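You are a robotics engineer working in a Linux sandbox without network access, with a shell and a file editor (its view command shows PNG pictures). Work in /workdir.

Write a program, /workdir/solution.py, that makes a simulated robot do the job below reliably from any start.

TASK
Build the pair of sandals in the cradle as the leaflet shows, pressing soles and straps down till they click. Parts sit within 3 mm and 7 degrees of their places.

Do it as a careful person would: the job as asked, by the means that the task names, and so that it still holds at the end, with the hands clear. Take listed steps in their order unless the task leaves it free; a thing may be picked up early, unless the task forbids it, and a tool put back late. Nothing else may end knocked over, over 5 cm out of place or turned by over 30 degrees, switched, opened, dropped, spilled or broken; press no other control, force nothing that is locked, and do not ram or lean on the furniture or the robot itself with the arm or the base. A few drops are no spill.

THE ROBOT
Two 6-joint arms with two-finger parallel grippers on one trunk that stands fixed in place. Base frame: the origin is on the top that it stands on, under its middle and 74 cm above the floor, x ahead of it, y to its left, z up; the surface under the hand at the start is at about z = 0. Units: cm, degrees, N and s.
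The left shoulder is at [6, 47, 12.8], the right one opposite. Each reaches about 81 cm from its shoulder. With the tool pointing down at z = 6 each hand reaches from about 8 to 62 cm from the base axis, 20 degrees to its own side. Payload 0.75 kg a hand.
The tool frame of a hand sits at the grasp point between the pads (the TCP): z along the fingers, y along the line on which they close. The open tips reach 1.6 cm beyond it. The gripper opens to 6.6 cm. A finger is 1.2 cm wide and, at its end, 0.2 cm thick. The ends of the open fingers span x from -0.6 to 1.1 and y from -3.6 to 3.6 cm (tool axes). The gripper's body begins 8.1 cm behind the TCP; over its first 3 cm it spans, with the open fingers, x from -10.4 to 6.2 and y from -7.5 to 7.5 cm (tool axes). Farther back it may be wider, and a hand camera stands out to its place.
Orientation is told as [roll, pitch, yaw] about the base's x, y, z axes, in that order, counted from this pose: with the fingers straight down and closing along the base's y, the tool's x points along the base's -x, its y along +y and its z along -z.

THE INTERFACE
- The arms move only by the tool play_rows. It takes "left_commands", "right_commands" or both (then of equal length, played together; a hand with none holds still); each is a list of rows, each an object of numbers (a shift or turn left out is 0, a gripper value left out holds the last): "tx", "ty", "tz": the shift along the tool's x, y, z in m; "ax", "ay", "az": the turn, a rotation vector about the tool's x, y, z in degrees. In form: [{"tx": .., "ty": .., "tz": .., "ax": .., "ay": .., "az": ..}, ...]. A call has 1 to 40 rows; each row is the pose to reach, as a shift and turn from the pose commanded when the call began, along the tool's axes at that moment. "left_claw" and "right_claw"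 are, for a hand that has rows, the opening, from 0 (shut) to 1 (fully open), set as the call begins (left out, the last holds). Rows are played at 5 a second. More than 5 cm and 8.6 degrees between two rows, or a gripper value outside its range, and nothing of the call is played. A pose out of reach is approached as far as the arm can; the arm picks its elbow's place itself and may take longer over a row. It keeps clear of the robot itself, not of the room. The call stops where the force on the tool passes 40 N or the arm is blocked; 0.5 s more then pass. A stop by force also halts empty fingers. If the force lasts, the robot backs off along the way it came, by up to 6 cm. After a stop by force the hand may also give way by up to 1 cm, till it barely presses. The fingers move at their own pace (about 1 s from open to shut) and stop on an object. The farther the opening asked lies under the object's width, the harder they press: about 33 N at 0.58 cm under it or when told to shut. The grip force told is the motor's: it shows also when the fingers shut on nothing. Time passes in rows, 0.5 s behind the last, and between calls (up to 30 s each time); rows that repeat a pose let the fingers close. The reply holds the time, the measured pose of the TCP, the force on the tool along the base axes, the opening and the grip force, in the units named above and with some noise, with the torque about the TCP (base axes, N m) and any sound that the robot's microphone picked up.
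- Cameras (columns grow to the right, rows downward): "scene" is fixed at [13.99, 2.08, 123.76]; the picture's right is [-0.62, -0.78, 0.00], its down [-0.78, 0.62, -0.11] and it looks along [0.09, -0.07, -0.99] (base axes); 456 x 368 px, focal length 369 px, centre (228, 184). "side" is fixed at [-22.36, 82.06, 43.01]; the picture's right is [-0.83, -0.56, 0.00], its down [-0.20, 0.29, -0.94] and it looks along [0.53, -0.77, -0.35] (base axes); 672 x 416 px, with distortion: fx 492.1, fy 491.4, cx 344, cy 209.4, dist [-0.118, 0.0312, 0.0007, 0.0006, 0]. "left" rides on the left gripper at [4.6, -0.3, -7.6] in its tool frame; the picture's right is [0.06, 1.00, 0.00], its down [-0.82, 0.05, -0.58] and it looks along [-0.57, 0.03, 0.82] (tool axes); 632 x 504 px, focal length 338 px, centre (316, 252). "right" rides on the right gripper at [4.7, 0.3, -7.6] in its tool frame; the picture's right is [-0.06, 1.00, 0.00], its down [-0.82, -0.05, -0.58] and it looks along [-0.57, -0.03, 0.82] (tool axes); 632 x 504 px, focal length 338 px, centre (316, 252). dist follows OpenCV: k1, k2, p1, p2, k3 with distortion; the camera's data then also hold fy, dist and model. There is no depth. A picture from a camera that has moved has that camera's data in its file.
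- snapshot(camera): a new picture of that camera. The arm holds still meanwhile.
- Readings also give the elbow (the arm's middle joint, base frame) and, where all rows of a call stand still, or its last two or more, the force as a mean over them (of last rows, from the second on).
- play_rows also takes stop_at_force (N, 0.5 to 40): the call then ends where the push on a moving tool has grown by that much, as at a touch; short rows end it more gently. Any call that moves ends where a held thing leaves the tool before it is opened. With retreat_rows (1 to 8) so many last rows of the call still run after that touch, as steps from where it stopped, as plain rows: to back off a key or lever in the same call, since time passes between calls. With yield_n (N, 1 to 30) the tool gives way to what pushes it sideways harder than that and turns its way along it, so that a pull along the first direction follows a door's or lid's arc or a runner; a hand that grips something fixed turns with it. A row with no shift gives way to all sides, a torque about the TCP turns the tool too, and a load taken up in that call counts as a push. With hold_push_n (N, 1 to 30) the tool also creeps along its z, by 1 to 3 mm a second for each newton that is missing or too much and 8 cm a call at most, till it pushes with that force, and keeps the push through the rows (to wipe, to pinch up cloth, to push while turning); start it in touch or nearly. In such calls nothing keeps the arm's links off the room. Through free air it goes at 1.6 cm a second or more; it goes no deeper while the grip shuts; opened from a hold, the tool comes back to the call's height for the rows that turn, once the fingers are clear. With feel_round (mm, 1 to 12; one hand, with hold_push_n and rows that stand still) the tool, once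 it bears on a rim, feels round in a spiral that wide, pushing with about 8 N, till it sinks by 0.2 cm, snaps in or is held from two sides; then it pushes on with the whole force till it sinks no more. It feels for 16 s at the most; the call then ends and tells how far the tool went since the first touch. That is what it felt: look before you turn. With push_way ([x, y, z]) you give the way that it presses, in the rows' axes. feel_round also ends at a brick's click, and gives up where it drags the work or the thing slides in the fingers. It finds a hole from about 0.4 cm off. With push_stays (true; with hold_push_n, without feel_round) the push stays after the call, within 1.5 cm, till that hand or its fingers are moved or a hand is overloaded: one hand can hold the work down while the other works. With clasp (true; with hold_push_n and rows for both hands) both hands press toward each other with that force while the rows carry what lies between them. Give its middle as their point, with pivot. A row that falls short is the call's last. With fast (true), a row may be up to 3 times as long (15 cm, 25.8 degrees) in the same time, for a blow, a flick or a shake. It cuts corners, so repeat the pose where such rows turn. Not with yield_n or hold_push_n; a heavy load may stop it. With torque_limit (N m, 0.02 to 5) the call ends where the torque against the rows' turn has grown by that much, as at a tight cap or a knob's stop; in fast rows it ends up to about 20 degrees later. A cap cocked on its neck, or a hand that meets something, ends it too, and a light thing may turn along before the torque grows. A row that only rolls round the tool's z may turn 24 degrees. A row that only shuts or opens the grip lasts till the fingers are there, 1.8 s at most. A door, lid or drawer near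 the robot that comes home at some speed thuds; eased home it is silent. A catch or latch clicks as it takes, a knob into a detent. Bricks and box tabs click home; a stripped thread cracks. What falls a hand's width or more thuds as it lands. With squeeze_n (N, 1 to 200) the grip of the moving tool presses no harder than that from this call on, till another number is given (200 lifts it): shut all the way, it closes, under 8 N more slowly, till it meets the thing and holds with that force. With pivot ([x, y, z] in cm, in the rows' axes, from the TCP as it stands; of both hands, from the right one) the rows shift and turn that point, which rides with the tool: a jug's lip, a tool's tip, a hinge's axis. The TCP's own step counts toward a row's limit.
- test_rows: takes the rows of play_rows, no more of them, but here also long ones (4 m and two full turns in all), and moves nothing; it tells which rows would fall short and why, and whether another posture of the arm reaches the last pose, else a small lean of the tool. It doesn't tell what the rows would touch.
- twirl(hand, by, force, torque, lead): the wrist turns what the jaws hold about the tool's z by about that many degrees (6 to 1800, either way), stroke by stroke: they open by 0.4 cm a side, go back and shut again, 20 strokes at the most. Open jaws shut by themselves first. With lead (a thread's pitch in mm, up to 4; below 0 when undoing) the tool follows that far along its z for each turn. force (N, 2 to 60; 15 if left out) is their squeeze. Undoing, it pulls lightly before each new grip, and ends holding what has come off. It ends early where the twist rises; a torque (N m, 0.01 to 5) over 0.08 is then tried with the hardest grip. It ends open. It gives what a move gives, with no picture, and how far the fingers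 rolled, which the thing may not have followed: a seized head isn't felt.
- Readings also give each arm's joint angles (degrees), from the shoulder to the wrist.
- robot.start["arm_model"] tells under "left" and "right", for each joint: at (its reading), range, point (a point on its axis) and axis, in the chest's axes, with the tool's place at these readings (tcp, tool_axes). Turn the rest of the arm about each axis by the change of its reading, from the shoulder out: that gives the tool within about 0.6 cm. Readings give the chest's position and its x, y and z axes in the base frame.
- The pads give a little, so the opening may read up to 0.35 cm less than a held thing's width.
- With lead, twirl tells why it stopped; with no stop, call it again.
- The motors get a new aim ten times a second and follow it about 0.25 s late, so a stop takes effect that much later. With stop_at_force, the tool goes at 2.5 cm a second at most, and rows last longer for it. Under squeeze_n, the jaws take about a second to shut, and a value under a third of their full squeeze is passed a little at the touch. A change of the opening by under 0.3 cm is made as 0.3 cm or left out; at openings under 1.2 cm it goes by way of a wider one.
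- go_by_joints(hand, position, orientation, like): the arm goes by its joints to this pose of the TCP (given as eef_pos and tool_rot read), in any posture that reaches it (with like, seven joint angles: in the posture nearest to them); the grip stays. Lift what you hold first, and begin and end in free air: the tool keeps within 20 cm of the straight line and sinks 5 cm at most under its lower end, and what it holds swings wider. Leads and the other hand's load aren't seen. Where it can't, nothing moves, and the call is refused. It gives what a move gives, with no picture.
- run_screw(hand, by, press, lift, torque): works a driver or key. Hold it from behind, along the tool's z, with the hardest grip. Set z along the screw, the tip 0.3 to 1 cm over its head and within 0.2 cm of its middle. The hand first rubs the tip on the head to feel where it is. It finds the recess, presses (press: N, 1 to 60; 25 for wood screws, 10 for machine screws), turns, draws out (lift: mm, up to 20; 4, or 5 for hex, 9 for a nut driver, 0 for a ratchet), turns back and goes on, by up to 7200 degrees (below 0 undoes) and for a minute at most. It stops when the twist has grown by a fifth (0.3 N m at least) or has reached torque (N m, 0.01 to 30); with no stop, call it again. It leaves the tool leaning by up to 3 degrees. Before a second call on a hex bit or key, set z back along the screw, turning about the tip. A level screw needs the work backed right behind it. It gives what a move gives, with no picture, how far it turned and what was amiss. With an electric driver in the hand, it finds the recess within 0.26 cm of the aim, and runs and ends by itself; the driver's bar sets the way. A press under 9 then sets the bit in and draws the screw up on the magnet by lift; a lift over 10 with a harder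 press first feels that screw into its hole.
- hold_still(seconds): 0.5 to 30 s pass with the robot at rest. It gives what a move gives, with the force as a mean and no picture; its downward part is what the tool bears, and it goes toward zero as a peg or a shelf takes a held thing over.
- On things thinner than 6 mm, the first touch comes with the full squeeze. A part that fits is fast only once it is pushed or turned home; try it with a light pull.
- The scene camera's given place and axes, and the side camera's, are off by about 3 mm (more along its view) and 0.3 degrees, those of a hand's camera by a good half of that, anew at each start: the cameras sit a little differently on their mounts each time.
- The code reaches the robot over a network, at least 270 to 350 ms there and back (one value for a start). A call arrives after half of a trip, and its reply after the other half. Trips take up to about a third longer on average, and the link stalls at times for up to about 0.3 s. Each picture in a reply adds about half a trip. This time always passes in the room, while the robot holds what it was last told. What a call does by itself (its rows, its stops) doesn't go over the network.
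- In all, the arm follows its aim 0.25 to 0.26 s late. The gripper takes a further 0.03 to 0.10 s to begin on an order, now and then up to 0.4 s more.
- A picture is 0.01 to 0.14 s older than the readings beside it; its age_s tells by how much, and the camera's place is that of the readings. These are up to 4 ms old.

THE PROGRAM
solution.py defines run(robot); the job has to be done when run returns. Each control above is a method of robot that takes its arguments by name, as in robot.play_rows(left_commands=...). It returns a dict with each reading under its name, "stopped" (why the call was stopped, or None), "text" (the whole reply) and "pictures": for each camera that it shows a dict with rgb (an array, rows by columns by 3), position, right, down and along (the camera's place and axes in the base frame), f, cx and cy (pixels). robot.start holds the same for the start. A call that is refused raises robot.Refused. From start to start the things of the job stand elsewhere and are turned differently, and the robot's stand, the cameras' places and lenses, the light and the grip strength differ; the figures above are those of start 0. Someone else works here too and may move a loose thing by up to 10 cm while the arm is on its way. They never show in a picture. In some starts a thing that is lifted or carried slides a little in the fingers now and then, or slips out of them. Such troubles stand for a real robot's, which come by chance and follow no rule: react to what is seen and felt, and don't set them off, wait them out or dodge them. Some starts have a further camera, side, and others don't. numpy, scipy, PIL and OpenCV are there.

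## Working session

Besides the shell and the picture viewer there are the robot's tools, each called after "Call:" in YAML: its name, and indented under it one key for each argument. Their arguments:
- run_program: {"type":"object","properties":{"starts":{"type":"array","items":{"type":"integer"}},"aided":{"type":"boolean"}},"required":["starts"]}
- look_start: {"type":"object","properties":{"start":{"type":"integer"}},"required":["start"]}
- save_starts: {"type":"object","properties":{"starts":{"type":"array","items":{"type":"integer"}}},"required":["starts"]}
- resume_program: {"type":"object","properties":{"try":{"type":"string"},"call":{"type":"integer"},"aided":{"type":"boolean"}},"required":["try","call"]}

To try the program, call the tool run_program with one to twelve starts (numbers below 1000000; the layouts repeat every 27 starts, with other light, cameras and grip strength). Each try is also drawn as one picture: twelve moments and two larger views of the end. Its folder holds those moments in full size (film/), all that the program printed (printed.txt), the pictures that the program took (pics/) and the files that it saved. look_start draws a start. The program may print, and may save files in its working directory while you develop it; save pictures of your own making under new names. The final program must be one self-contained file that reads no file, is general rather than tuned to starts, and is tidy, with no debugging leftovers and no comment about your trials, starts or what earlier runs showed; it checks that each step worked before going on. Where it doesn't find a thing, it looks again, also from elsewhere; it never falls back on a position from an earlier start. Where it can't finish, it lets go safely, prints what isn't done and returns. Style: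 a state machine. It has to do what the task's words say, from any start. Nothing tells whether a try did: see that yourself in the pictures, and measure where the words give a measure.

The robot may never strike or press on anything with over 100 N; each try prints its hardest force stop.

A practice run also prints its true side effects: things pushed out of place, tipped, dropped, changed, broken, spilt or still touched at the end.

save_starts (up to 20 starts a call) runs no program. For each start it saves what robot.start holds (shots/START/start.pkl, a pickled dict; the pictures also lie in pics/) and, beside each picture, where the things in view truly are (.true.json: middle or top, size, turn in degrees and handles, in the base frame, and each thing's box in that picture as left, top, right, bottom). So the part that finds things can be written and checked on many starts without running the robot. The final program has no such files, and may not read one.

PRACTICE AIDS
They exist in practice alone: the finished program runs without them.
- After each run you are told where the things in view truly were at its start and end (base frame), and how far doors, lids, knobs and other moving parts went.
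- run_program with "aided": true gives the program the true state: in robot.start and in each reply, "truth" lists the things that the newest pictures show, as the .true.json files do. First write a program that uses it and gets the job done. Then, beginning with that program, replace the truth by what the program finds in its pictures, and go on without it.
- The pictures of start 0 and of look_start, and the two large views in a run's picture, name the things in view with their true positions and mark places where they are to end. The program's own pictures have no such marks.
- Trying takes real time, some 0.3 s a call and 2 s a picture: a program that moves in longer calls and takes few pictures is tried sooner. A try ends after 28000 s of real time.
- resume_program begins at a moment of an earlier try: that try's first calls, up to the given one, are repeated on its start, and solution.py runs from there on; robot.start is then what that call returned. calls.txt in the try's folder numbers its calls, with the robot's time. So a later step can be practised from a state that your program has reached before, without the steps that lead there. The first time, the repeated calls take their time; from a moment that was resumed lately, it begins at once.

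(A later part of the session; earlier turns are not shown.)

```bash
cd /workdir; cat src/c_*.py | sed -n 1,260p; ls src
```

```text
from b_shapes import *
# -------------------------------------------------------------------- vision

# Each paint, from light to shade, as log(red / green) and log(blue / green) counted from the bench's.
TINTS = {BENCH: [(0, 0), (0.25, -0.02)], GREY: [(0.16, -0.18), (0.2, -0.26)], BLUE: [(-0.28, 0.07), (-0.6, 0.18)],
         BROWN: [(0.39, -0.37), (0.43, -0.41)],
         CORK: [(0.39, -0.55), (0.43, -0.64), (0.5, -0.85), (0.56, -1.1), (0.62, -1.35)],
         YELLOW: [(0.25, -0.58), (0.31, -0.8), (0.35, -1.1), (0.38, -1.5)],
         ORANGE: [(0.58, -0.48), (0.62, -0.68), (0.7, -0.9), (0.77, -1.15), (0.85, -1.5)],
         RED: [(0.6, -0.08), (0.68, -0.3), (0.9, -0.35), (1.1, -0.2), (1.3, -0.45)]}
TINT_STEPS = np.arange(-2, 2, 0.02)
PAINT_TABLE = np.array(list(TINTS), np.uint8)[np.argmin(
    [norm(grid(TINT_STEPS, TINT_STEPS)[:, None] - shades, axis=2).min(1) for shades in TINTS.values()], 0
)].reshape(200, 200)


def tints(image):
    logs = np.log(image + 6)
    return np.dstack([logs[..., 0] - logs[..., 1], logs[..., 2] - logs[..., 1], logs.mean(2)])


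def bench_tint(views):
    """The tint and the brightness of the bench, which is the bluest large thing in these views."""
    samples = np.concatenate([tints(view.image)[~view.blocked][::23] for view in views])
    blueness = samples[:, 1] - samples[:, 0]
    return np.median(samples[blueness > np.percentile(blueness, 93) - 0.15], 0)


class View:
    """A picture with the pose of its camera."""

    def __init__(self, picture):
        self.focal, self.centre = picture["f"], np.array([picture["cx"], picture["cy"]]) - 0.5
        self.camera = shift(*picture["position"])
        axes = np.c_[picture["right"], picture["down"], picture["along"]]
        self.camera[:3, :3] = Rotation.from_matrix(axes).as_matrix()
        self.image = cv2.GaussianBlur(np.asarray(picture["rgb"], "f4"), (0, 0), 0.6)
        self.blocked = np.zeros(self.image.shape[:2], bool)

    def find_paints(self, bench):
        relative = tints(self.image) - bench
        cells = np.rint((relative[..., :2] - TINT_STEPS[0]) / 0.02).astype(int).clip(0, len(TINT_STEPS) - 1)
        self.paints = PAINT_TABLE[cells[..., 0], cells[..., 1]]
        self.paints[(self.paints == GREY) & (relative[..., 2] > 0.25)] = WHITE
        self.paints[relative[..., 2] < -1.7] = GREY
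        # Glare takes the blue out of a cushion's top.
        blue = (self.paints == BLUE).astype(np.uint8)
        for ring in cv2.findContours(blue, cv2.RETR_EXTERNAL, cv2.CHAIN_APPROX_SIMPLE)[0]:
            if cv2.contourArea(ring) > 20:
                cv2.fillConvexPoly(self.paints, cv2.convexHull(ring), BLUE)

    def pixels(self, points):
        """Where points in the camera's axes show."""
        return points[..., :2] / np.maximum(points[..., 2:], 0.3) * self.focal + self.centre

    def project(self, points):
        return self.pixels(put(inv(self.camera), points))

    def shows(self, pixels):
        size = np.array(self.blocked.shape[::-1])
        cells = np.rint(pixels).astype(int).clip(0, size - 1)
        return ((pixels > 4) & (pixels < size - 5)).all(-1) & ~self.blocked[cells[..., Y], cells[..., X]]

    def block(self, points):
        """Marks the picture as hidden behind the hull of these points, given in the camera's axes."""
        mask = np.zeros(self.blocked.shape, np.uint8)
        cv2.fillConvexPoly(mask, cv2.convexHull(np.clip(self.pixels(points), -4000, 4000).astype(np.int32)), 1)
        self.blocked |= cv2.dilate(mask, np.ones((7, 7), np.uint8)) > 0

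    def silhouette(self, shape, pose, margin=0):
        mask = np.zeros(self.blocked.shape, np.uint8)
        seen = put(inv(self.camera) @ pose, shape.corners)
        if seen[:, Z].max() > 2 and (np.abs(self.pixels(seen) - self.centre) < 900).all(1).any():
            shape.draw(mask, self.project, pose)
        return cv2.dilate(mask, np.ones((2 * margin + 1,) * 2, np.uint8)) > 0

    def covered(self, pixels, shape, pose, margin=0):
        """The share of the pixels that lie within a shape's silhouette."""
        return self.silhouette(shape, pose, margin)[pixels[:, Y], pixels[:, X]].mean()

    def spot(self, pixels, height):
        """Where the pixels lie on a level plane."""
        rays = np.concatenate([(pixels - self.centre) / self.focal, np.ones_like(pixels[..., :1])], -1)
        rays = rays @ self.camera[:3, :3].T
        return self.camera[:3, 3] + rays * (height - self.camera[Z, 3]) / np.minimum(rays[..., Z:], -1e-3)

    def from_above(self, image, xs, ys, height):
        """The image as it falls on a level plane, with rows along x and columns along y."""
        pixels = self.project(level(grid(xs, ys), height)).reshape(len(xs), len(ys), 2)
        return cv2.remap(image, pixels.astype("f4"), None, cv2.INTER_LINEAR)

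    def search(self, scores, shape, poses, spot, reach, cell=0.25):
        """Of the poses, shifted to within reach of the spot, the one whose silhouette best covers the high scores."""
        eye, height = self.camera[:3, 3], spot[Z] + 0.8
        poses = shift(*spot) @ poses

        def cast(points):
            return (eye + (points - eye) * (height - eye[Z]) / (points[..., Z:] - eye[Z]))[..., :2] - spot[:2]

        half, slack = int(np.abs(cast(put(poses, shape.corners))).max() / cell) + 4, int(reach / cell)
        steps = np.arange(-half - slack, half + slack + 1) * cell
        plane = self.from_above(scores, spot[X] + steps, spot[Y] + steps, height)
        found = []
        for pose in poses:
            canvas = np.zeros((2 * half + 1,) * 2, np.uint8)
            inside = shape.draw(canvas, lambda p: cast(p)[..., ::-1] / cell + half, pose)
            rim = cv2.dilate(inside, np.ones((7, 7), np.uint8)) - inside
            stencil = inside - rim * min(inside.sum() / rim.sum(), 1.0)
            _, best, _, (column, row) = cv2.minMaxLoc(cv2.matchTemplate(plane, stencil.astype("f4"), cv2.TM_CCORR))
            found.append((best / norm(stencil), best / np.abs(stencil).sum(),
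                          shift((row - slack) * cell, (column - slack) * cell) @ pose))
        return sorted(found, key=lambda item: -item[0])

    def outline(self, shape, pose, others):
        """The edge points of a shape that show, with pixels, normals and weights. Poses are in the camera's axes."""
        points, along, face, other = np.swapaxes(shape.edges, 0, 1)
        sight = unit(inv(pose)[:3, 3] - points)
        front, behind = (sight * face).sum(1), (sight * other).sum(1)
        rim, mark = front * behind < 0, ~other.any(1) & (front > 0.25)
        crease = (front > 0) & (behind > 0) & ((face * other).sum(1) < 0.6)
        seen = put(pose, points)
        k = np.flatnonzero((rim | crease | mark) & (seen[:, Z] > 2) & self.shows(self.pixels(seen)))
        k = k[::len(k) // 500 + 1]
        outside = put(pose, points[k] + 0.04 * unit(face[k] + other[k]) + 0.05 * sight[k])
        free = np.abs((sight[k] * along[k]).sum(1)) < 0.95
        for body, place in others:
            free &= ~body.hides(inv(place)[:3, 3], put(inv(place), outside))
        k = k[free]
        pixels = self.pixels(seen[k])
        normals = unit(self.pixels(put(pose, points[k] + 0.05 * along[k])) - pixels)[:, ::-1] * [1, -1]
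        return points[k], pixels, normals, np.where(rim[k] | mark[k], 1, 0.4)

    def nearest_edges(self, pixels, normals, reach):
        """How far along each normal the picture has an edge; NaN where it has none."""
        if not len(pixels):
            return np.zeros(0)
        steps = np.arange(-reach - 1, reach + 1.01, 0.5)
        lines = pixels[:, None] + steps[:, None] * normals[:, None]
        colours = sum(cv2.remap(self.image, (lines + side * normals[:, None, ::-1] * [1, -1]).astype("f4"), None,
                                cv2.INTER_LINEAR, borderMode=cv2.BORDER_REPLICATE) for side in (-1, 0, 1)) / 3
        change = colours[:, 2:] - colours[:, :-2]
        strength = np.sqrt(change.mean(2) ** 2 + 4 * change.var(2))
        before, here, after = strength[:, :-2], strength[:, 1:-1], strength[:, 2:]
        share = here / (strength.max(1, keepdims=True) + 1e-6)
        peaks = (here > before) & (here >= after) & (here > 4) & (share > 0.25)
        places = steps[2:-2] + 0.25 * (before - after) / np.minimum(before - 2 * here + after, -1e-6)
        best = np.where(peaks, (np.abs(places) + 0.5) / (share + 1e-6), np.inf).argmin(1)
        return np.where(peaks, places, np.nan)[np.arange(len(best)), best]

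    def slopes(self, blur):
        soft = cv2.GaussianBlur(self.image, (0, 0), blur).mean(2)
        return np.dstack([cv2.Sobel(soft, -1, 1, 0), cv2.Sobel(soft, -1, 0, 1)]) * ~self.blocked[..., None] / 8

    def on_edges(self, slopes, points, normals):
        """For each set of points in the camera's axes, how well it lies on edges that run across these normals."""
        cells = np.rint(self.pixels(points)).astype(int).clip(0, np.array(self.blocked.shape[::-1]) - 1)
        return np.minimum(np.abs((slopes[cells[..., Y], cells[..., X]] * normals).sum(-1)), 8).sum(-1)

    def swivel(self, scene, reach=56):
        """The turn of the camera that best lays the edges of the scene's shapes on the picture."""
        _, pixels, normals, _ = map(np.concatenate, zip(*(self.outline(shape, pose, scene) for shape, pose in scene)))
        slopes, every = self.slopes(1.8), len(pixels) // 350 + 1
        rays = level((pixels[::every] - self.centre) / self.focal, 1)

        def best_of(turns):
            turned = rays @ Rotation.from_rotvec(turns, degrees=True).as_matrix()
            scores = self.on_edges(slopes, turned, normals[::every])
            return scores.max(), turns[scores.argmax()]

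        pans = np.degrees(np.arange(-reach, reach + 1, 3) / self.focal)
        found = [best_of(grid(pans, pans, [roll])) for roll in np.arange(-9, 9.1, 1.5)]
        turn = max(found, key=lambda item: item[0])[1]
        return to_pose(np.r_[0, 0, 0, best_of(turn + grid(*[np.linspace(-0.6, 0.6, 7)] * 3))[1]])


def settle(misses, guess, slack, scale, rounds=3):
    """Robust least squares: guess is improved so that misses(guess) gets small, each number within its slack of 0."""
    for _ in range(rounds):
        errors, weights = misses(guess)
        slopes = np.array([misses(guess + nudge)[0] - errors for nudge in np.diag(slack * 0.02)]) / 0.02
        weighted = slopes * weights / (1 + (errors / scale) ** 2) ** 2
        step = np.linalg.solve(weighted @ slopes.T + np.eye(len(slack)), weighted @ errors + guess / slack)
        guess = guess - slack * step
    return guess


def align(views, scenes, slack, reaches, guess=None, fitted=None):
    """Fits numbers to the edges in the views.

    scenes(numbers) gives for each view a list of shapes with their poses in the camera's axes. The first `fitted`
    of them are fitted; the rest only hide. Returns the numbers and, per view, how many edge points show and fit.
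    """
    slack = np.asarray(slack, float)
    guess = np.zeros(len(slack)) if guess is None else guess
    for reach in reaches:
        matches = []
        for i, (view, scene) in enumerate(zip(views, scenes(guess))):
            for j, (shape, pose) in enumerate(scene[:fitted]):
                points, pixels, normals, weights = view.outline(shape, pose, scene)
                offsets = view.nearest_edges(pixels, normals, reach)
                targets = (pixels * normals).sum(1) + np.nan_to_num(offsets)
                matches.append((i, j, points, normals, targets, weights * np.isfinite(offsets)))
        owners, weights = np.concatenate([[m[0]] * len(m[2]) for m in matches]), np.concatenate([m[5] for m in matches])

        def misses(numbers):
            placed = scenes(numbers)
            return np.concatenate([(views[i].pixels(put(placed[i][j][1], points)) * normals).sum(1) - targets
                                   for i, j, points, normals, targets, _ in matches]), weights * 0.5

        guess = settle(misses, guess, slack, 0.4 * reach + 0.2)
    good = (np.abs(misses(guess)[0]) < 1.2) & (weights > 0)
    return guess, np.array([((owners == i).sum(), good[owners == i].sum()) for i in range(len(views))])


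def fit_lens(view, told, opening):
    """The step from where the hand's camera is told to sit to where the edges of the open fingers put it."""
    lines = ((0, 1, np.linspace(0.2, 0.8, 8)), (1, 2, np.linspace(0.04, 0.85, 25)), (0, 3, np.linspace(0.04, 0.6, 18)))
    points, ahead = (fingers(np.concatenate([FINGERTIP[a] + np.outer(parts + more, FINGERTIP[b] - FINGERTIP[a])
                                             for a, b, parts in lines]), opening) for more in (0, 0.02))

    def seen(numbers, what):
        return view.pixels(put(inv(told @ to_pose(numbers)), what))

    guess = np.zeros(6)
    for reach in (18, 12, 8, 4, 2):
        pixels = seen(guess, points)
        normals = unit(seen(guess, ahead) - pixels)[:, ::-1] * [1, -1]
        offsets = view.nearest_edges(pixels, normals, reach)
        found = np.isfinite(offsets) & view.shows(pixels)

        def misses(numbers):
            return ((seen(numbers, points) - pixels) * normals).sum(1) - np.nan_to_num(offsets), found

        guess = settle(misses, guess, np.array([0.2, 0.2, 0.3, 0.12, 0.12, 0.12]), 0.6 * reach)
    return guess
__pycache__
a_geometry.py
b_shapes.py
c_vision.py
d_arm.py
e_kinds.py
e_room.py
f_sight.py
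g_bench.py
h_plan.py
i_job.py
```

```bash
cd /workdir; cat src/g_bench.py
```

```text
from f_sight import *
# ------------------------------------------------------- what is on the bench

NEAR, FAR = (5, 3, 2), (12, 8, 5, 3, 2)  # how many pixels to look for an edge, round by round
TILTS = np.r_[spin(X, [-35, 35]), spin(Y, [-35, 35])]  # of a part that leans on something


def share(votes):
    return votes[0] / (votes.sum() + 1e-6)


def fit_share(counts):
    """The share of the edge points that fit; where few show, they count for less."""
    return counts[1] / (counts[0] + 10)


def evidence(view, paint, known):
    """For each pixel: 1 where the paint shows and no known thing accounts for it, -1 where its background shows."""
    table = np.zeros(UNSEEN + 1, "f4")
    table[[CORK, BROWN]] = -0.25 if paint in STRAP_PAINTS else -1
    table[[BENCH, WHITE]], table[GREY], table[paint] = -1, -0.5 * (paint != WHITE), 1
    scores = table[view.paints]
    for thing in known:
        if thing.shape.paint == paint:
            scores[view.silhouette(thing.shape, thing.pose, 2) & (scores > 0)] = 0
    return scores


class Witnesses:
    """The views that best show one spot, asked about a thing of one paint."""

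    def __init__(self, views, spot, paint, known, count=6):
        def worth(view):
            near = view.shows(view.project(spot + grid([-2, 0, 2], [-2, 0, 2], [0.5]))).mean()
            return near * (put(inv(view.camera), spot)[Z] > 3) / norm(view.camera[:3, 3] - spot)

        self.views = sorted((view for view in views if worth(view) > 0.006), key=worth, reverse=True)[:count]
        self.scores = [evidence(view, paint, known) for view in self.views]
        self.distances = [cv2.distanceTransform((view.paints != paint).astype(np.uint8), cv2.DIST_L2, 5)
                          for view in self.views]

    def votes(self, shape, pose):
        """How many square centimetres of the silhouettes speak for the shape being there, and how many against."""
        votes = np.zeros(2)
        for view, scores in zip(self.views, self.scores):
            inside = cv2.erode(view.silhouette(shape, pose).astype(np.uint8), np.ones((2, 2), np.uint8))
            seen = scores[inside > 0] * (put(inv(view.camera) @ pose, shape.middle)[Z] / view.focal) ** 2
            votes += seen.clip(0).sum(), -seen.clip(None, 0).sum()
        return votes

    def contain(self, shape, pose, leaning=False):
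        """Moves the shape till it lies within its paint in all the views."""
        points = shape.edges[::len(shape.edges) // 130 + 1]
        points = points[:, 0] - 0.05 * (points[:, 2] + points[:, 3])
        backs = [inv(view.camera) for view in self.views]

        def misses(step):
            placed, errors, weights = nudged(pose, step, shape.middle), [], []
            for view, back, scores, distances in zip(self.views, backs, self.scores, self.distances):
                seen = put(back @ placed, points)
                pixels = view.pixels(seen).astype("f4")[None]
                errors.append(cv2.remap(distances, pixels, None, cv2.INTER_LINEAR)[0] * seen[:, Z] / view.focal)
                weights.append(cv2.remap(scores, pixels, None, cv2.INTER_NEAREST)[0] != 0)
            return np.concatenate(errors), 60.0 * np.concatenate(weights)

        step, lean = np.zeros(6), 15 if leaning or shape.paint in STRAP_PAINTS else 0.5
        for scale in (4, 1.5, 0.6, 0.3):
            step = settle(misses, step, np.array([2, 2, 1 if len(self.views) > 1 else 0.1, lean, lean, 25]), scale, 2)
        return nudged(pose, step, shape.middle)


def trace(views, shape, pose, others, slack, reaches):
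    """Lays the edges of a shape on those in the views. Returns its pose and how many edge points show and fit."""
    backs = [inv(view.camera) for view in views]

    def scenes(step):
        placed = nudged(pose, step, shape.middle)
        return [[(shape, back @ placed), *((other.shape, back @ other.pose) for other in others)] for back in backs]

    step, counts = align(views, scenes, slack, reaches, fitted=1)
    return nudged(pose, step, shape.middle), counts.sum(0)


def trace_lying(views, part, others, reaches):
    """Like trace, but the part is taken to lean on something only if that fits clearly better."""
    steady = trace(views, part.shape, part.settled, others, (0.4, 0.4, 0.15, 0.1, 0.1, 6), reaches)
    if fit_share(steady[1]) > 0.8:
        return steady
    leaning = trace(views, part.shape, part.pose, others, (0.4, 0.4, 0.3, 5, 5, 6), reaches)
    return leaning if fit_share(leaning[1]) > fit_share(steady[1]) + 0.1 else steady


def best_traced(views, parts, others):
    """Of the first few parts that are unlike, the one whose edges fit best, as a left or a right one."""
    rivals = []
    for part in parts:
        alike = any(rival.kind is part.kind and np.abs(rival.offsets_from(part.pose)).max() < 0.6 for rival in rivals)
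        if len(rivals) < 3 and not alike:
            part.fits = part.fits or {side: trace_lying(views, replace(part, shape=shape), others, (6, 4, 3, 2, 2))
                                      for side, shape in part.kind.shapes.items() if part.kind.handed or side > 0}
            part.take_side(max(part.fits, key=lambda side: part.fits[side][1][1]))
            rivals.append(part)
    fitting = [part for part in rivals if part.fit > 0.5]
    return max(fitting, key=lambda part: part.fit * part.weight ** 0.5, default=None)


class Bench:
    """Where the fixtures, the loose parts and the parts that are built in are."""

    def __init__(self, fixtures):
        self.cradle, *self.racks, self.leaflet = fixtures
        self.loose, self.built = [], []
        self.fumbles = []  # the tool's poses in which it failed to take a part
        self.room = room_heights(self.cradle, self.leaflet)

    @property
    def things(self):
        return [self.cradle, *self.racks, *self.built, *self.loose]

    def goal(self, kind, side):
        return self.cradle.pose @ seat(side) @ kind.offset(side)

    def spots(self, around=None, radius=np.inf):
        """Points of the bench on which a part could lie."""
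        steps = [np.arange(low + 1, high, 3.0) for low, high in zip(BENCH_FROM, BENCH_TO)]
        spots = put(self.cradle.pose, level(grid(*steps), 0))
        spots = spots[(widen(self.room, 1, 0)[cells_of(spots)] == 0) & (spots[:, X] > -4)]
        if around is None:
            return spots
        return spots[norm(spots[:, None, :2] - np.array(around)[:, :2], axis=2).min(1) < radius]

    def side_for(self, part):
        """The sandal that a loose part is best built into."""
        done = [other.side for other in self.of(part.kind, self.built)]
        twins = [other for other in self.of(part.kind, self.loose) if other is not part]
        if part.kind.handed or done:
            return -done[0] if done else part.side
        return 1 if part.middle[Y] > (twins[0] if twins else self.cradle).middle[Y] else -1

    def obstacles(self, arm, *without, floor=0):
        return Obstacles(arm, self.room, [thing for thing in self.things if thing not in without], floor)

    def over(self, thing, depth):
        """The loose parts that lie over a thing, or no more than this depth below its top."""
        top = height_map(thing.cloud, np.nan)
        return [part for part in self.loose if part is not thing and norm(part.middle - thing.middle) < 18
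                and (height_map(part.cloud, np.nan, np.fmin) > top - depth).sum() > 2]

    def near(self, spot, reach, but=None):
        return [thing for thing in self.things if thing is not but
                and norm(put(thing.pose, thing.shape.cloud[::9]) - spot, axis=1).min() < reach]

    def loose_near(self, pose):
        return [part for part in self.loose if norm(part.middle - pose[:3, 3]) < 20]

    def holds(self, points, margin=0.0):
        local = put(inv(self.cradle.pose), points)[..., :2]
        return ((local > BENCH_FROM - margin) & (local < BENCH_TO + margin)).all(-1)

    def read(self, view):
        """Labels the view's paints, leaving out what is not on the bench."""
        view.find_paints(view.arm.tint)
        rows, columns = view.paints.shape
        coarse = grid(np.arange(0.5, rows, 2), np.arange(0.5, columns, 2))[:, ::-1]
        beyond = ~self.holds(view.spot(coarse, 0), -0.4).reshape((rows + 1) // 2, -1).repeat(2, 0).repeat(2, 1)
        view.paints[beyond[:rows, :columns] | view.blocked | view.silhouette(LEAFLET, self.leaflet.pose, 4)] = UNSEEN

    def blobs(self, views, paint, least):
        """The patches of a paint, the largest first, each with its view, its pixels and its area."""
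        found = []
        for view in views:
            mask = cv2.morphologyEx((view.paints == paint).astype(np.uint8), cv2.MORPH_OPEN, np.ones((2, 2), np.uint8))
            for thing in self.things:
                if thing.shape.paint == paint:
                    mask[view.silhouette(thing.shape, thing.pose, 4)] = 0
            _, labels, stats, centres = cv2.connectedComponentsWithStats(mask)
            for k in np.flatnonzero(stats[1:, cv2.CC_STAT_AREA] > 60) + 1:
                depth = put(inv(view.camera), view.spot(centres[k], 0.8))[Z]
                area = stats[k, cv2.CC_STAT_AREA] * (depth / view.focal) ** 2
                if area > least and norm(view.spot(centres[k], 0.8) - view.camera[:3, 3]) < 58:
                    found.append((area / depth, view, np.argwhere(labels == k)[:, ::-1]))
        return [item[1:] for item in sorted(found, key=lambda item: -item[0])]

    def guesses(self, view, pixels, kinds, tilts):
        """The kinds and poses that could make a patch, the most likely first."""
        under = [put(thing.pose, thing.shape.corners)[:, Z].max() for thing in (self.cradle, *self.built)
                 if thing.shape.paint in (GREY, WHITE, CORK, BROWN)
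                 and view.covered(pixels, thing.shape, thing.pose) > 0.3]
        spot = view.spot(pixels.mean(0), max(under, default=0) + 0.8) - [0, 0, 0.8]
        scores, found = evidence(view, kinds[0].paint, self.things), []
        for kind in kinds:
            shape, (cell, pace) = kind.shapes[1], (0.3, 6) if kind.handed else (0.16, 12)
            for rest in resting(shape, *[tilt @ turn for turn in kind.rests for tilt in tilts]):
                matches = view.search(scores, shape, spin(Z, np.arange(0, 360, pace)) @ rest, spot,
                                      0.5 * np.ptp(shape.corners, axis=0).max(), cell)
                other = next(match for match in matches if apart(match[2], matches[0][2])[1] > 80)
                found += [(match[0], kind, match[2]) for match in (matches[0], other)]
        found.sort(key=lambda item: -item[0])
        return [(kind, pose) for strength, kind, pose in found[:8] if strength > 0.55 * found[0][0]]

    def identify(self, views, view, pixels, kinds):
        """The part that makes a patch, if any does."""
        spot = view.spot(pixels.mean(0), 0.8)
        witnesses, found = Witnesses(views, spot, kinds[0].paint, self.things), []
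        for tilts in (SAME, TILTS[:2] if kinds[0].handed else TILTS) if witnesses.views else ():
            for kind, pose in self.guesses(view, pixels, kinds, tilts):
                pose = witnesses.contain(kind.shapes[1], pose, tilts is not SAME)
                votes = witnesses.votes(kind.shapes[1], pose)
                if view.covered(pixels, kind.shapes[1], pose, 3) > 0.3:
                    found.append((share(votes), Thing(kind.shapes[1], pose, kind, weight=votes @ [1, -2])))
            found.sort(key=lambda item: -item[1].weight)
            if not found or found[0][0] < 0.4:
                return None
            if found[0][0] > 0.88 or tilts is not SAME:
                least = 0.7 * found[0][1].weight
                likely = [part for agreement, part in found if agreement > 0.75 and part.weight > least]
                if part := best_traced(witnesses.views, likely, self.near(spot, 14)):
                    return part
        return None

    @property
    def due(self):
        """The kind whose turn it is."""
        return next((kind for kind in KINDS if len(self.of(kind, self.built)) < 2), None)

    def seated_parts(self, views):
        """The parts, not known so far, that show in the places that are to be filled next."""
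        found = []
        for side in (1, -1):
            part = Thing(self.due.shapes[side], raised(self.goal(self.due, side), 0.1), self.due, side, weight=np.inf)
            if not any(norm(other.middle - part.middle) < 2 for other in self.of(self.due, self.things)):
                nearest = Witnesses(views, part.middle, self.due.paint, [], 3).views
                if self.confirm(part, nearest, 0) and self.in_place(part, side, 0.2):
                    found.append(part)
        return found

    def take_stock(self, views):
        """Brings the list of loose parts up to date with what these views show."""
        for view in views:
            self.read(view)
        unseen = []
        for part in list(self.loose):
            votes = Witnesses(views, part.middle, part.kind.paint, []).votes(part.shape, part.pose)
            if votes.sum() < 2:
                unseen.append(part)
            elif share(votes) < 0.6:
                self.loose.remove(part)
        seated = self.seated_parts(views)
        self.loose += seated
        for paint in dict.fromkeys(kind.paint for kind in KINDS):
            kinds = [kind for kind in KINDS if kind.paint == paint and len(self.of(kind, self.built)) < 2]
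            new, patience = [part for part in seated if part.kind in kinds], 6
            for view, pixels in self.blobs(views, paint, 14 if kinds[0].handed else 1.2) if kinds else []:
                known = any(view.covered(pixels, part.shape, part.pose, 4) > 0.6 for part in new)
                if patience and not known:
                    part = self.identify(views, view, pixels, kinds)
                    patience -= not part
                    if part:
                        new.append(part)
                        self.loose.append(part)
            for kind in kinds:
                self.weed(kind, self.of(kind, new), self.of(kind, unseen))

    def weed(self, kind, new, unseen):
        """Keeps no more than a pair of a kind, and of soles a left and a right one."""
        while len(self.of(kind, self.things)) > 2:
            moved = [part for part in unseen if min(norm(part.middle - other.middle) for other in new) < 14]
            extra = moved[0] if moved else min(self.of(kind, self.loose), key=lambda part: part.weight)
            self.loose.remove(extra)
            new, unseen = [part for part in new if part is not extra], [part for part in unseen if part is not extra]
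        pair = self.of(kind, self.things)
        new = [part for part in new if part.fits]
        if kind.handed and new and len(pair) == 2 and pair[0].side == pair[1].side:
            unsure = min(new, key=lambda part: abs(part.fits[1][1][1] - part.fits[-1][1][1]))
            unsure.take_side(-unsure.side)

    @staticmethod
    def of(kind, things):
        return [thing for thing in things if thing.kind is kind]

    def confirm(self, part, views, lenience, searches=(FAR,)):
        """Brings a loose part's pose up to date from close views. Tells if it is still about where it was."""
        others, found = self.near(part.middle, 14, part), []
        witnesses = Witnesses(views, part.middle, part.kind.paint, others)
        for reaches in (*searches, None) if witnesses.views else ():
            start = part if reaches else replace(part, pose=witnesses.contain(part.shape, part.pose, True))
            pose, counts = trace_lying(views, start, others, reaches or FAR)
            fitted, painted = fit_share(counts), share(witnesses.votes(part.shape, pose)) + lenience
            if fitted + lenience > (0.5 if painted > 0.8 and not part.kind.handed else 0.66) and painted > 0.5:
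                found.append((fitted, pose))
                if fitted > 0.8 or not part.kind.handed:
                    break
        if found:
            part.pose = max(found, key=lambda item: item[0])[1]
        return bool(found)

    def register(self, view, side, hiding):
        """Fits the cradle and the sandals, which have some play in it, to a view.

        Returns the motion from where the sandal of this side should be to where this arm finds it.
        """
        back, pivot = inv(view.camera), view.camera[:3, 3] + 14 * view.camera[:3, Z]
        own = [part for part in self.built if part.side == side]
        things = [*own, *(part for part in self.built if part.side != side), self.cradle,
                  *(rack for rack in self.racks if norm(rack.middle - pivot) < 30)]

        def motion(numbers, which, play):
            sandal = self.cradle.pose @ seat(which)
            return nudged(np.eye(4), numbers[:6], pivot) @ sandal @ flat(*play) @ inv(sandal)

        def scenes(numbers):
            motions = {which: motion(numbers, which, play)
                       for which, play in ((side, numbers[6:9]), (-side, numbers[9:]), (0, (0, 0, 0)))}
            return [[*((thing.shape, back @ motions[thing.side] @ thing.pose) for thing in things),
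                     *((thing.shape, back @ thing.pose) for thing in hiding)]]

        slack = [0.15, 0.15, 0.1, 0.25, 0.25, 0.25] + [0.08, 0.08, 0.5] * 2
        numbers, _ = align([view], scenes, slack, (9, 5, 3), fitted=len(things))
        if own:
            scene = scenes(numbers)[0]
            outlines = [view.outline(shape, pose, scene) for shape, pose in scene[:len(own)]]
            points = np.concatenate([put(part.pose, outline[0]) for part, outline in zip(own, outlines)])
            plays = grid(np.linspace(-0.3, 0.3, 15), np.linspace(-0.3, 0.3, 15), np.linspace(-1.5, 1.5, 11))
            scores = view.on_edges(view.slopes(0.8), put(back @ motion(numbers, side, plays.T), points),
                                   np.concatenate([outline[2] for outline in outlines]))
            numbers[6:9] = plays[np.argmax(scores - 10 * norm(plays / slack[6:9], axis=1))]
        numbers, counts = align([view], scenes, slack, (3, 2, 2), numbers, len(things))
        if fit_share(counts[0]) < 0.45:
            raise Trouble("the cradle doesn't look as it should")
        return motion(numbers, side, numbers[6:9])

    def in_place(self, part, side, slack=0.0):
        """Whether a part is where it belongs, or only waits to be pressed home."""
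        sideways = 0.55 if len(part.kind.turns) > 2 else 0.3
        return (np.abs(part.offsets_from(self.goal(part.kind, side))) - slack < [sideways, sideways, 0.42]).all()


def fit_held(view, part, hold, width, others=()):
    """The pose in the tool's axes of the part between the fingers; None if it isn't there."""
    back, shape = inv(view.arm.lens), part.shape
    tool = view.camera @ back
    squash = min((view.arm.reading("opening") + 0.15) / width, 1) if part.kind.soft else 1
    view.find_paints(view.arm.tint)
    scores = evidence(view, part.kind.paint, [])

    def moved(start, numbers):
        return nudged(start, numbers[:6], put(inv(start), PAD))

    def squashed(pose, more=0):
        return pose @ np.diag([1, squash + more, 1, 1])

    def cover(pose):
        return scores[view.silhouette(shape, tool @ squashed(pose)) & ~view.blocked]

    def slid():
        steps = grid(np.linspace(-1.6, 1.6, 5), [0], [-0.5, 0.3, 1.1], [0], np.arange(-48, 49, 8), [0])
        poses = [moved(hold, step * part.kind.distinct) for step in steps]
        return sorted(poses, key=lambda pose: -cover(pose).sum())[:3]

    def fit(start, reaches=(16, 10, 6, 3, 2)):
        def scenes(numbers):
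            return [[(shape, back @ squashed(moved(start, numbers), numbers[6])),
                     *((other.shape, inv(view.camera) @ other.pose) for other in others)]]

        slack = [*np.multiply([0.4, 0.08, 0.3, 2, 8, 2], part.kind.distinct), 0.05 if part.kind.soft else 1e-4]
        numbers, counts = align([view], scenes, slack, reaches, fitted=1)
        pose = moved(start, numbers)
        covered = cover(pose)
        return fit_share(counts[0]) - 0.2 * ((covered > 0).sum() <= 0.25 * len(covered)), covered.sum(), pose

    found = [fit(hold, (4, 3, 2)), fit(hold)]
    if max(quality for quality, _, _ in found) < 0.65:
        found += map(fit, slid())
    most = max(100, *(covered for _, covered, _ in found))
    quality, _, pose = max(found, key=lambda item: item[0] + 0.6 * item[1] / most)
    return pose if quality > 0.45 else None
```

```bash
cd /workdir; cat dev/stub.py dev/lg.sh; sed -n 1,80p dev/devrun.py; sed -n 1,60p dev/rec.py; sed -n 1,50p dev/plan.py
```

```text
import sys; sys.path.insert(0,'/workdir/dev')
import devrun
from devrun import run
devrun.G.stop=lambda j,name: len(j.troubles)>7
#!/bin/bash
# lg.sh RUN FROM TO : log lines between two call numbers
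awk -v a=$2 -v b=$3 'match($0,/@ ?[0-9]+/){n=substr($0,RSTART+1,RLENGTH-1)+0} n>=a&&n<=b' /workdir/runs/$1*/log.txt | sed 's/\(stock.\{38\}\).*/\1/; s/ 0.00 0.00 0.00 0.00 0.00 0.00\]/]/' | cut -c1-150
"""Runs the job with a log of states and fits (log.txt) and a record of all replies (rec.pkl)."""
import sys,pickle,time,traceback,os; sys.path[:0]=['/workdir/src']
import i_job,g_bench,d_arm,h_plan,c_vision
from i_job import *
np.set_printoptions(precision=2,suppress=True,linewidth=220)
STATES='set_up find_cradle calibrate search choose approach take weigh_up carry set_down aim insert push release inspect tamp press reconsider tick_off recover finish'.split()
class G: states={}; resume=None; job=None; n=0; rec=[]; looks=[]; truth=None; f=None; t0=time.time(); last=None; stop=None
def log(*a): print(*a,file=G.f,flush=True)
def fm(v,p=2): return '['+' '.join(f'{x:.{p}f}' for x in np.ravel(v))+']'
def tinfo(t): return (KINDS.index(t.kind),t.side,t.pose.copy())
def truth_near(part,spot):
    c=[t for t in G.truth or [] if t['name'].endswith(part.kind.name)]
    if not c: return ''
    t=min(c,key=lambda t:norm(t['centre']-spot)); return f"truth d={fm(spot-t['centre'])} yaw {t['yaw']} tilt {t['tilt']}"
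def wrap(o,name,fn):
    old=getattr(o,name); setattr(o,name,lambda *a,**k: fn(old,*a,**k))
def call(old,s,c,**k):
    before={a.hand:None if a.command is None else a.command.copy() for a in G.job.arms}
    r=old(s,c,**k); G.n+=1
    G.rec.append(dict(n=G.n,c=c,k=k,before=before,r={x:({m:{u:w for u,w in p.items() if u!='rgb'} for m,p in v.items()} if x=='pictures' else ''.join(v) if x=='text' else v) for x,v in r.items()}))
    if r.get('truth'): G.truth=r['truth']
    if r.get('heard'): log('    heard',G.n,r['heard'])
    if r.get('stopped'): log('    STOPPED',G.n,r['stopped'])
    return r
def look(old,a):
    v=old(a); j=G.job; v.n=G.n; b=j.bench; m=j.move
    G.looks.append(dict(n=G.n,state=G.last,hand=a.hand,opening=a.reading('opening'),errors=a.errors,lens=a.lens,told=a.told,tint=a.tint,posture=v.posture,
        fixtures=[t.pose for t in (b.cradle,*b.racks,b.leaflet)],loose=[tinfo(t) for t in b.loose],built=[tinfo(t) for t in b.built],
        part=m and tinfo(m.part),side=m and m.side,grasp=m and m.grasp and vars(m.grasp),target=m and m.target,hold=j.hold,truth=G.truth))
    return v
def alg(old,*a,**k):
    r=old(*a,**k); G.counts=r[1].sum(0); G.numbers=r[0]; return r
def confirm(old,b,part,views,*k):
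    p=part.pose; r=old(b,part,views,*k); log(f'    confirm {G.n} {r} moved',fm(part.middle-put(p,part.shape.middle)),f'{apart(p,part.pose)[1]:.1f}',getattr(G,'counts',''),truth_near(part,part.middle)); return r
def held(old,view,part,hold,*a):
    r=old(view,part,hold,*a)
    if r is None: log('    held',G.n,'NONE',G.counts,view.arm.reading('opening'))
    else: log('    held',G.n,fm(to_step(shift(*-PAD)@r@inv(hold)@shift(*PAD))),G.counts,f'sq {G.numbers[6]:.3f} op',view.arm.reading('opening'),truth_near(part,put(view.arm.pose@r,part.shape.middle)))
    return r
def register(old,b,*h):
    try: return old(b,*h)
    finally: log('    register',G.n,fm(G.numbers),G.counts)
def close_in(old,a,goal,*k):
    n=G.n; r=old(a,goal,*k); log('    close_in',G.n-n,fm(r),'rot',fm(to_step(a.pose@inv(goal))[3:],1)); return r
def sink(old,a,d,*k):
    p=a.pose
    try: return old(a,d,*k)
    finally: log(f'    sink {G.n} {d:.2f} went',fm(put(a.pose,PAD)-put(p,PAD)),'F',a.reading('contact_force'),f'proud {G.job.proud():.2f}' if G.last in('insert','push') else '')
def bear(old,a,pt,f,*k):
    p=a.pose
    try: return old(a,pt,f,*k)
    finally: log(f'    bear {G.n} {f} went',fm(put(a.pose,pt)-put(p,pt)),fm(to_step(a.pose@inv(p))[3:],1),'F',a.reading('contact_force'))
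def rub(old,a,*k):
    p=a.pose
    try: return old(a,*k)
    finally: log(f'    rub {G.n} went',fm(put(a.pose,PAD)-put(p,PAD)),'F',a.reading('contact_force'),f'proud {G.job.proud() if G.job.hold is not None else 9:.2f} op',a.reading('opening'))
def place(old,b,part,side,*k):
    r=old(b,part,side,*k); o=np.abs(part.offsets_from(b.goal(part.kind,side))).max(0)
    if G.last!='choose' or r: log('    in_place',r,fm(o),fm(to_step(inv(b.goal(part.kind,side))@part.pose)),G.counts)
    return r
def stock(old,b,views):
    r=old(b,views); log('    stock',len(views),'views:',len(b.loose),'loose',len(b.built),'built;','; '.join(f'{t.kind.name} {fm(t.middle,1)} t{np.degrees(np.arccos(t.pose[2,2])):.0f}' for t in b.loose)); return r
def desc(m):
    g=m.grasp; q0,q1=m.arm.solve(np.array([m.part.pose@g.pose,m.target@g.pose])); z=g.pose[:3,2]
    return f"{m.part.kind.name} {m.side} at {fm(m.part.middle,0)} c{m.cost:.1f} {m.arm.hand} w{g.width:.1f}+{g.opening-g.width:.1f} b{np.degrees(np.arctan2(z[0],-z[2])):.0f} q {fm(q0,0)} > {fm(q1,0)} {'' if m.builds else 'ASIDE '+fm(put(m.target,m.part.shape.middle),0)}"
def state(name):
    def f(old,j):
        G.last=name
        if name not in('carry','release','tick_off','choose'): log(f'  {name} @{G.n} {time.time()-G.t0:.0f}s')
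        if name=='approach' or name=='carry' and not j.move.builds: log('MOVE' if name=='approach' else '    to',desc(j.move))
        if name=='tick_off': log('DONE',j.move.part.kind.name,j.move.side,'@',G.n)
        if name in('choose','weigh_up','aim'): keep(j,name)
        if G.stop and G.stop(j,name): return None
        try: return old(j)
        except Trouble as t: log('TROUBLE',G.n,name,t); raise
        except Exception: log('TROUBLE',G.n,name,'EXC'); log(traceback.format_exc()); raise
        finally:
            if name in('calibrate','tick_off'): save()
    return f
def shared():
import sys,pickle,glob,json; sys.path[:0]=['/workdir/src','/workdir/dev']
from i_job import *
from PIL import Image
np.set_printoptions(precision=2,suppress=True,linewidth=220)
class Rec:
    def __init__(s,run):
        s.dir=glob.glob(f'/workdir/runs/{run}*')[0]; d=pickle.load(open(s.dir+'/rec.pkl','rb')); s.rec={e['n']:e for e in d['rec']}; s.looks={e['n']:e for e in d['looks']}
        fs=sorted((f for f in glob.glob(s.dir+'/pics/*.png') if '/000_' not in f),key=lambda f:int(f.split('/')[-1].split('_')[0])); ns=[n for n,e in s.rec.items() if e['c']=='snapshot']
        s.files=dict(zip(ns,fs))
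    def pic(s,n):
        cam=s.rec[n]['k']['camera']; return dict(s.rec[n]['r']['pictures'][cam],rgb=np.array(Image.open(s.files[n]).convert('RGB')))
    def at(s,n):
        """view, arm, bench, part, look record"""
        L=s.looks[n]
        class Lk: readings={L['hand']+'_opening':L['opening']}; call=lambda *a,**k:{'pictures':{L['hand']:s.pic(n)}}
        a=Hand(Lk(),L['hand']); a.errors,a.lens,a.told,a.tint=L['errors'],L['lens'],L['told'],L['tint']; v=a.look()
        th=lambda t:Thing(KINDS[t[0]].shapes[t[1]],t[2],KINDS[t[0]],t[1])
        B=Bench([Thing(sh,p) for sh,p in zip((CRADLE,RACKS[1],RACKS[-1],LEAFLET),L['fixtures'])]); B.loose=[th(t) for t in L['loose']]; B.built=[th(t) for t in L['built']]
        part=None
        for t in B.built: t.pose=B.goal(t.kind,t.side)
        if L['part']: part=next((t for t in B.loose if np.allclose(t.pose,L['part'][2])),None) or th(L['part'])
        return v,a,B,part,L
PAL=np.array([(255,255,255),(100,180,230),(40,70,130),(255,160,0),(0,255,255),(0,110,255),(0,0,255),(90,50,20),(90,90,90),(0,0,0)],'u1')
def overlay(v,bodies,scale=1,labels=False,crop=None,raw=None):
    im=np.ascontiguousarray((v.image if raw is None else raw)[...,::-1].clip(0,255).astype('u1'))
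    if labels: im=PAL[np.where(v.blocked,9,v.paints)]
    im=cv2.resize(im,None,fx=scale,fy=scale,interpolation=cv2.INTER_CUBIC if scale>1 else cv2.INTER_AREA); sc=[(s,inv(v.camera)@p) for s,p in bodies]
    for s,p in sc:
        for q in v.outline(s,p,sc)[1]: cv2.circle(im,tuple(np.rint((q+.5)*scale-.5).astype(int).tolist()),1 if scale>=1 else 0,(0,255,0),-1)
    if crop is not None:
        c=((v.project(crop[0])+.5)*scale).astype(int); h=crop[1]; im=cv2.copyMakeBorder(im,h,h,h,h,0); c=c.clip(0,np.array(im.shape[1::-1])-2*h); im=im[c[1]:c[1]+2*h,c[0]:c[0]+2*h]
    return np.ascontiguousarray(im[::-1,::-1])
def show(ims,cols,out='a'):
    ims=list(ims)
    while len(ims)%cols: ims.append(ims[0]*0)
    cv2.imwrite(f'/workdir/pics/{out}.png',np.vstack([np.hstack(ims[k:k+cols]) for k in range(0,len(ims),cols)]))
def tag(im,t): cv2.putText(im,str(t),(4,16),0,.55,(0,255,255),2); return im
import sys; sys.path.insert(0,'/workdir/dev'); sys.path.insert(0,'/workdir/src')
import pickle,time
from h_plan import *
np.set_printoptions(precision=0,suppress=True,linewidth=220)
def bench_of(s):
    E,P=pickle.load(open('/workdir/dev/cals.pkl','rb'))[s]; arms=[Hand(None,'left'),Hand(None,'right')]
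    for a,e in zip(arms,E): a.errors=e
    B=Bench([Thing(sh,p) for sh,p in zip((CRADLE,RACKS[1],RACKS[-1],LEAFLET),P)])
    B.loose=[Thing(KINDS[k].shapes[sd],p,KINDS[k],sd) for k,sd,p in pickle.load(open('/workdir/dev/stocks.pkl','rb'))[s]]
    return B,arms
def desc(m):
    if not m: return '-'
    g=m.grasp; q0,q1=m.arm.solve(np.array([m.part.pose@g.pose,m.target@g.pose])); z=g.pose[:3,2]
    f=lambda v:','.join(f'{x:.0f}' for x in v)
    return f"{m.part.kind.name[:8]:8}{m.side:2} at {f(m.part.middle)} c{m.cost:.1f} {m.arm.hand[0]} w{g.width:.1f}+{g.opening-g.width:.1f} b{np.degrees(np.arctan2(z[0],-z[2])):.0f} q {f(q0)} > {f(q1)} {'' if m.builds else 'ASIDE '+f(put(m.target,m.part.shape.middle))}"
if __name__=='__main__':
  for s in eval(sys.argv[1]):
    B,arms=bench_of(s); print('start',s); n=0; T0=time.time()
    for kind in KINDS:
        while B.of(kind,B.loose):
            part=B.of(kind,B.loose)[0]; t0=time.time(); m=next_move(B,arms,part); n+=1
            if len(sys.argv)>2 or not m or m.cost>5.5 or not m.builds: print('  ',desc(m),round(time.time()-t0,1))
            if not m or part.moves>3: print('   FAIL',kind.name,part.middle); B.loose.remove(part); continue
            m.part.pose=m.target; m.part.moves+=1
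            if m.builds: B.loose.remove(part); part.side=m.side; B.built.append(part)
    print('  moves',n,round(time.time()-T0))
```

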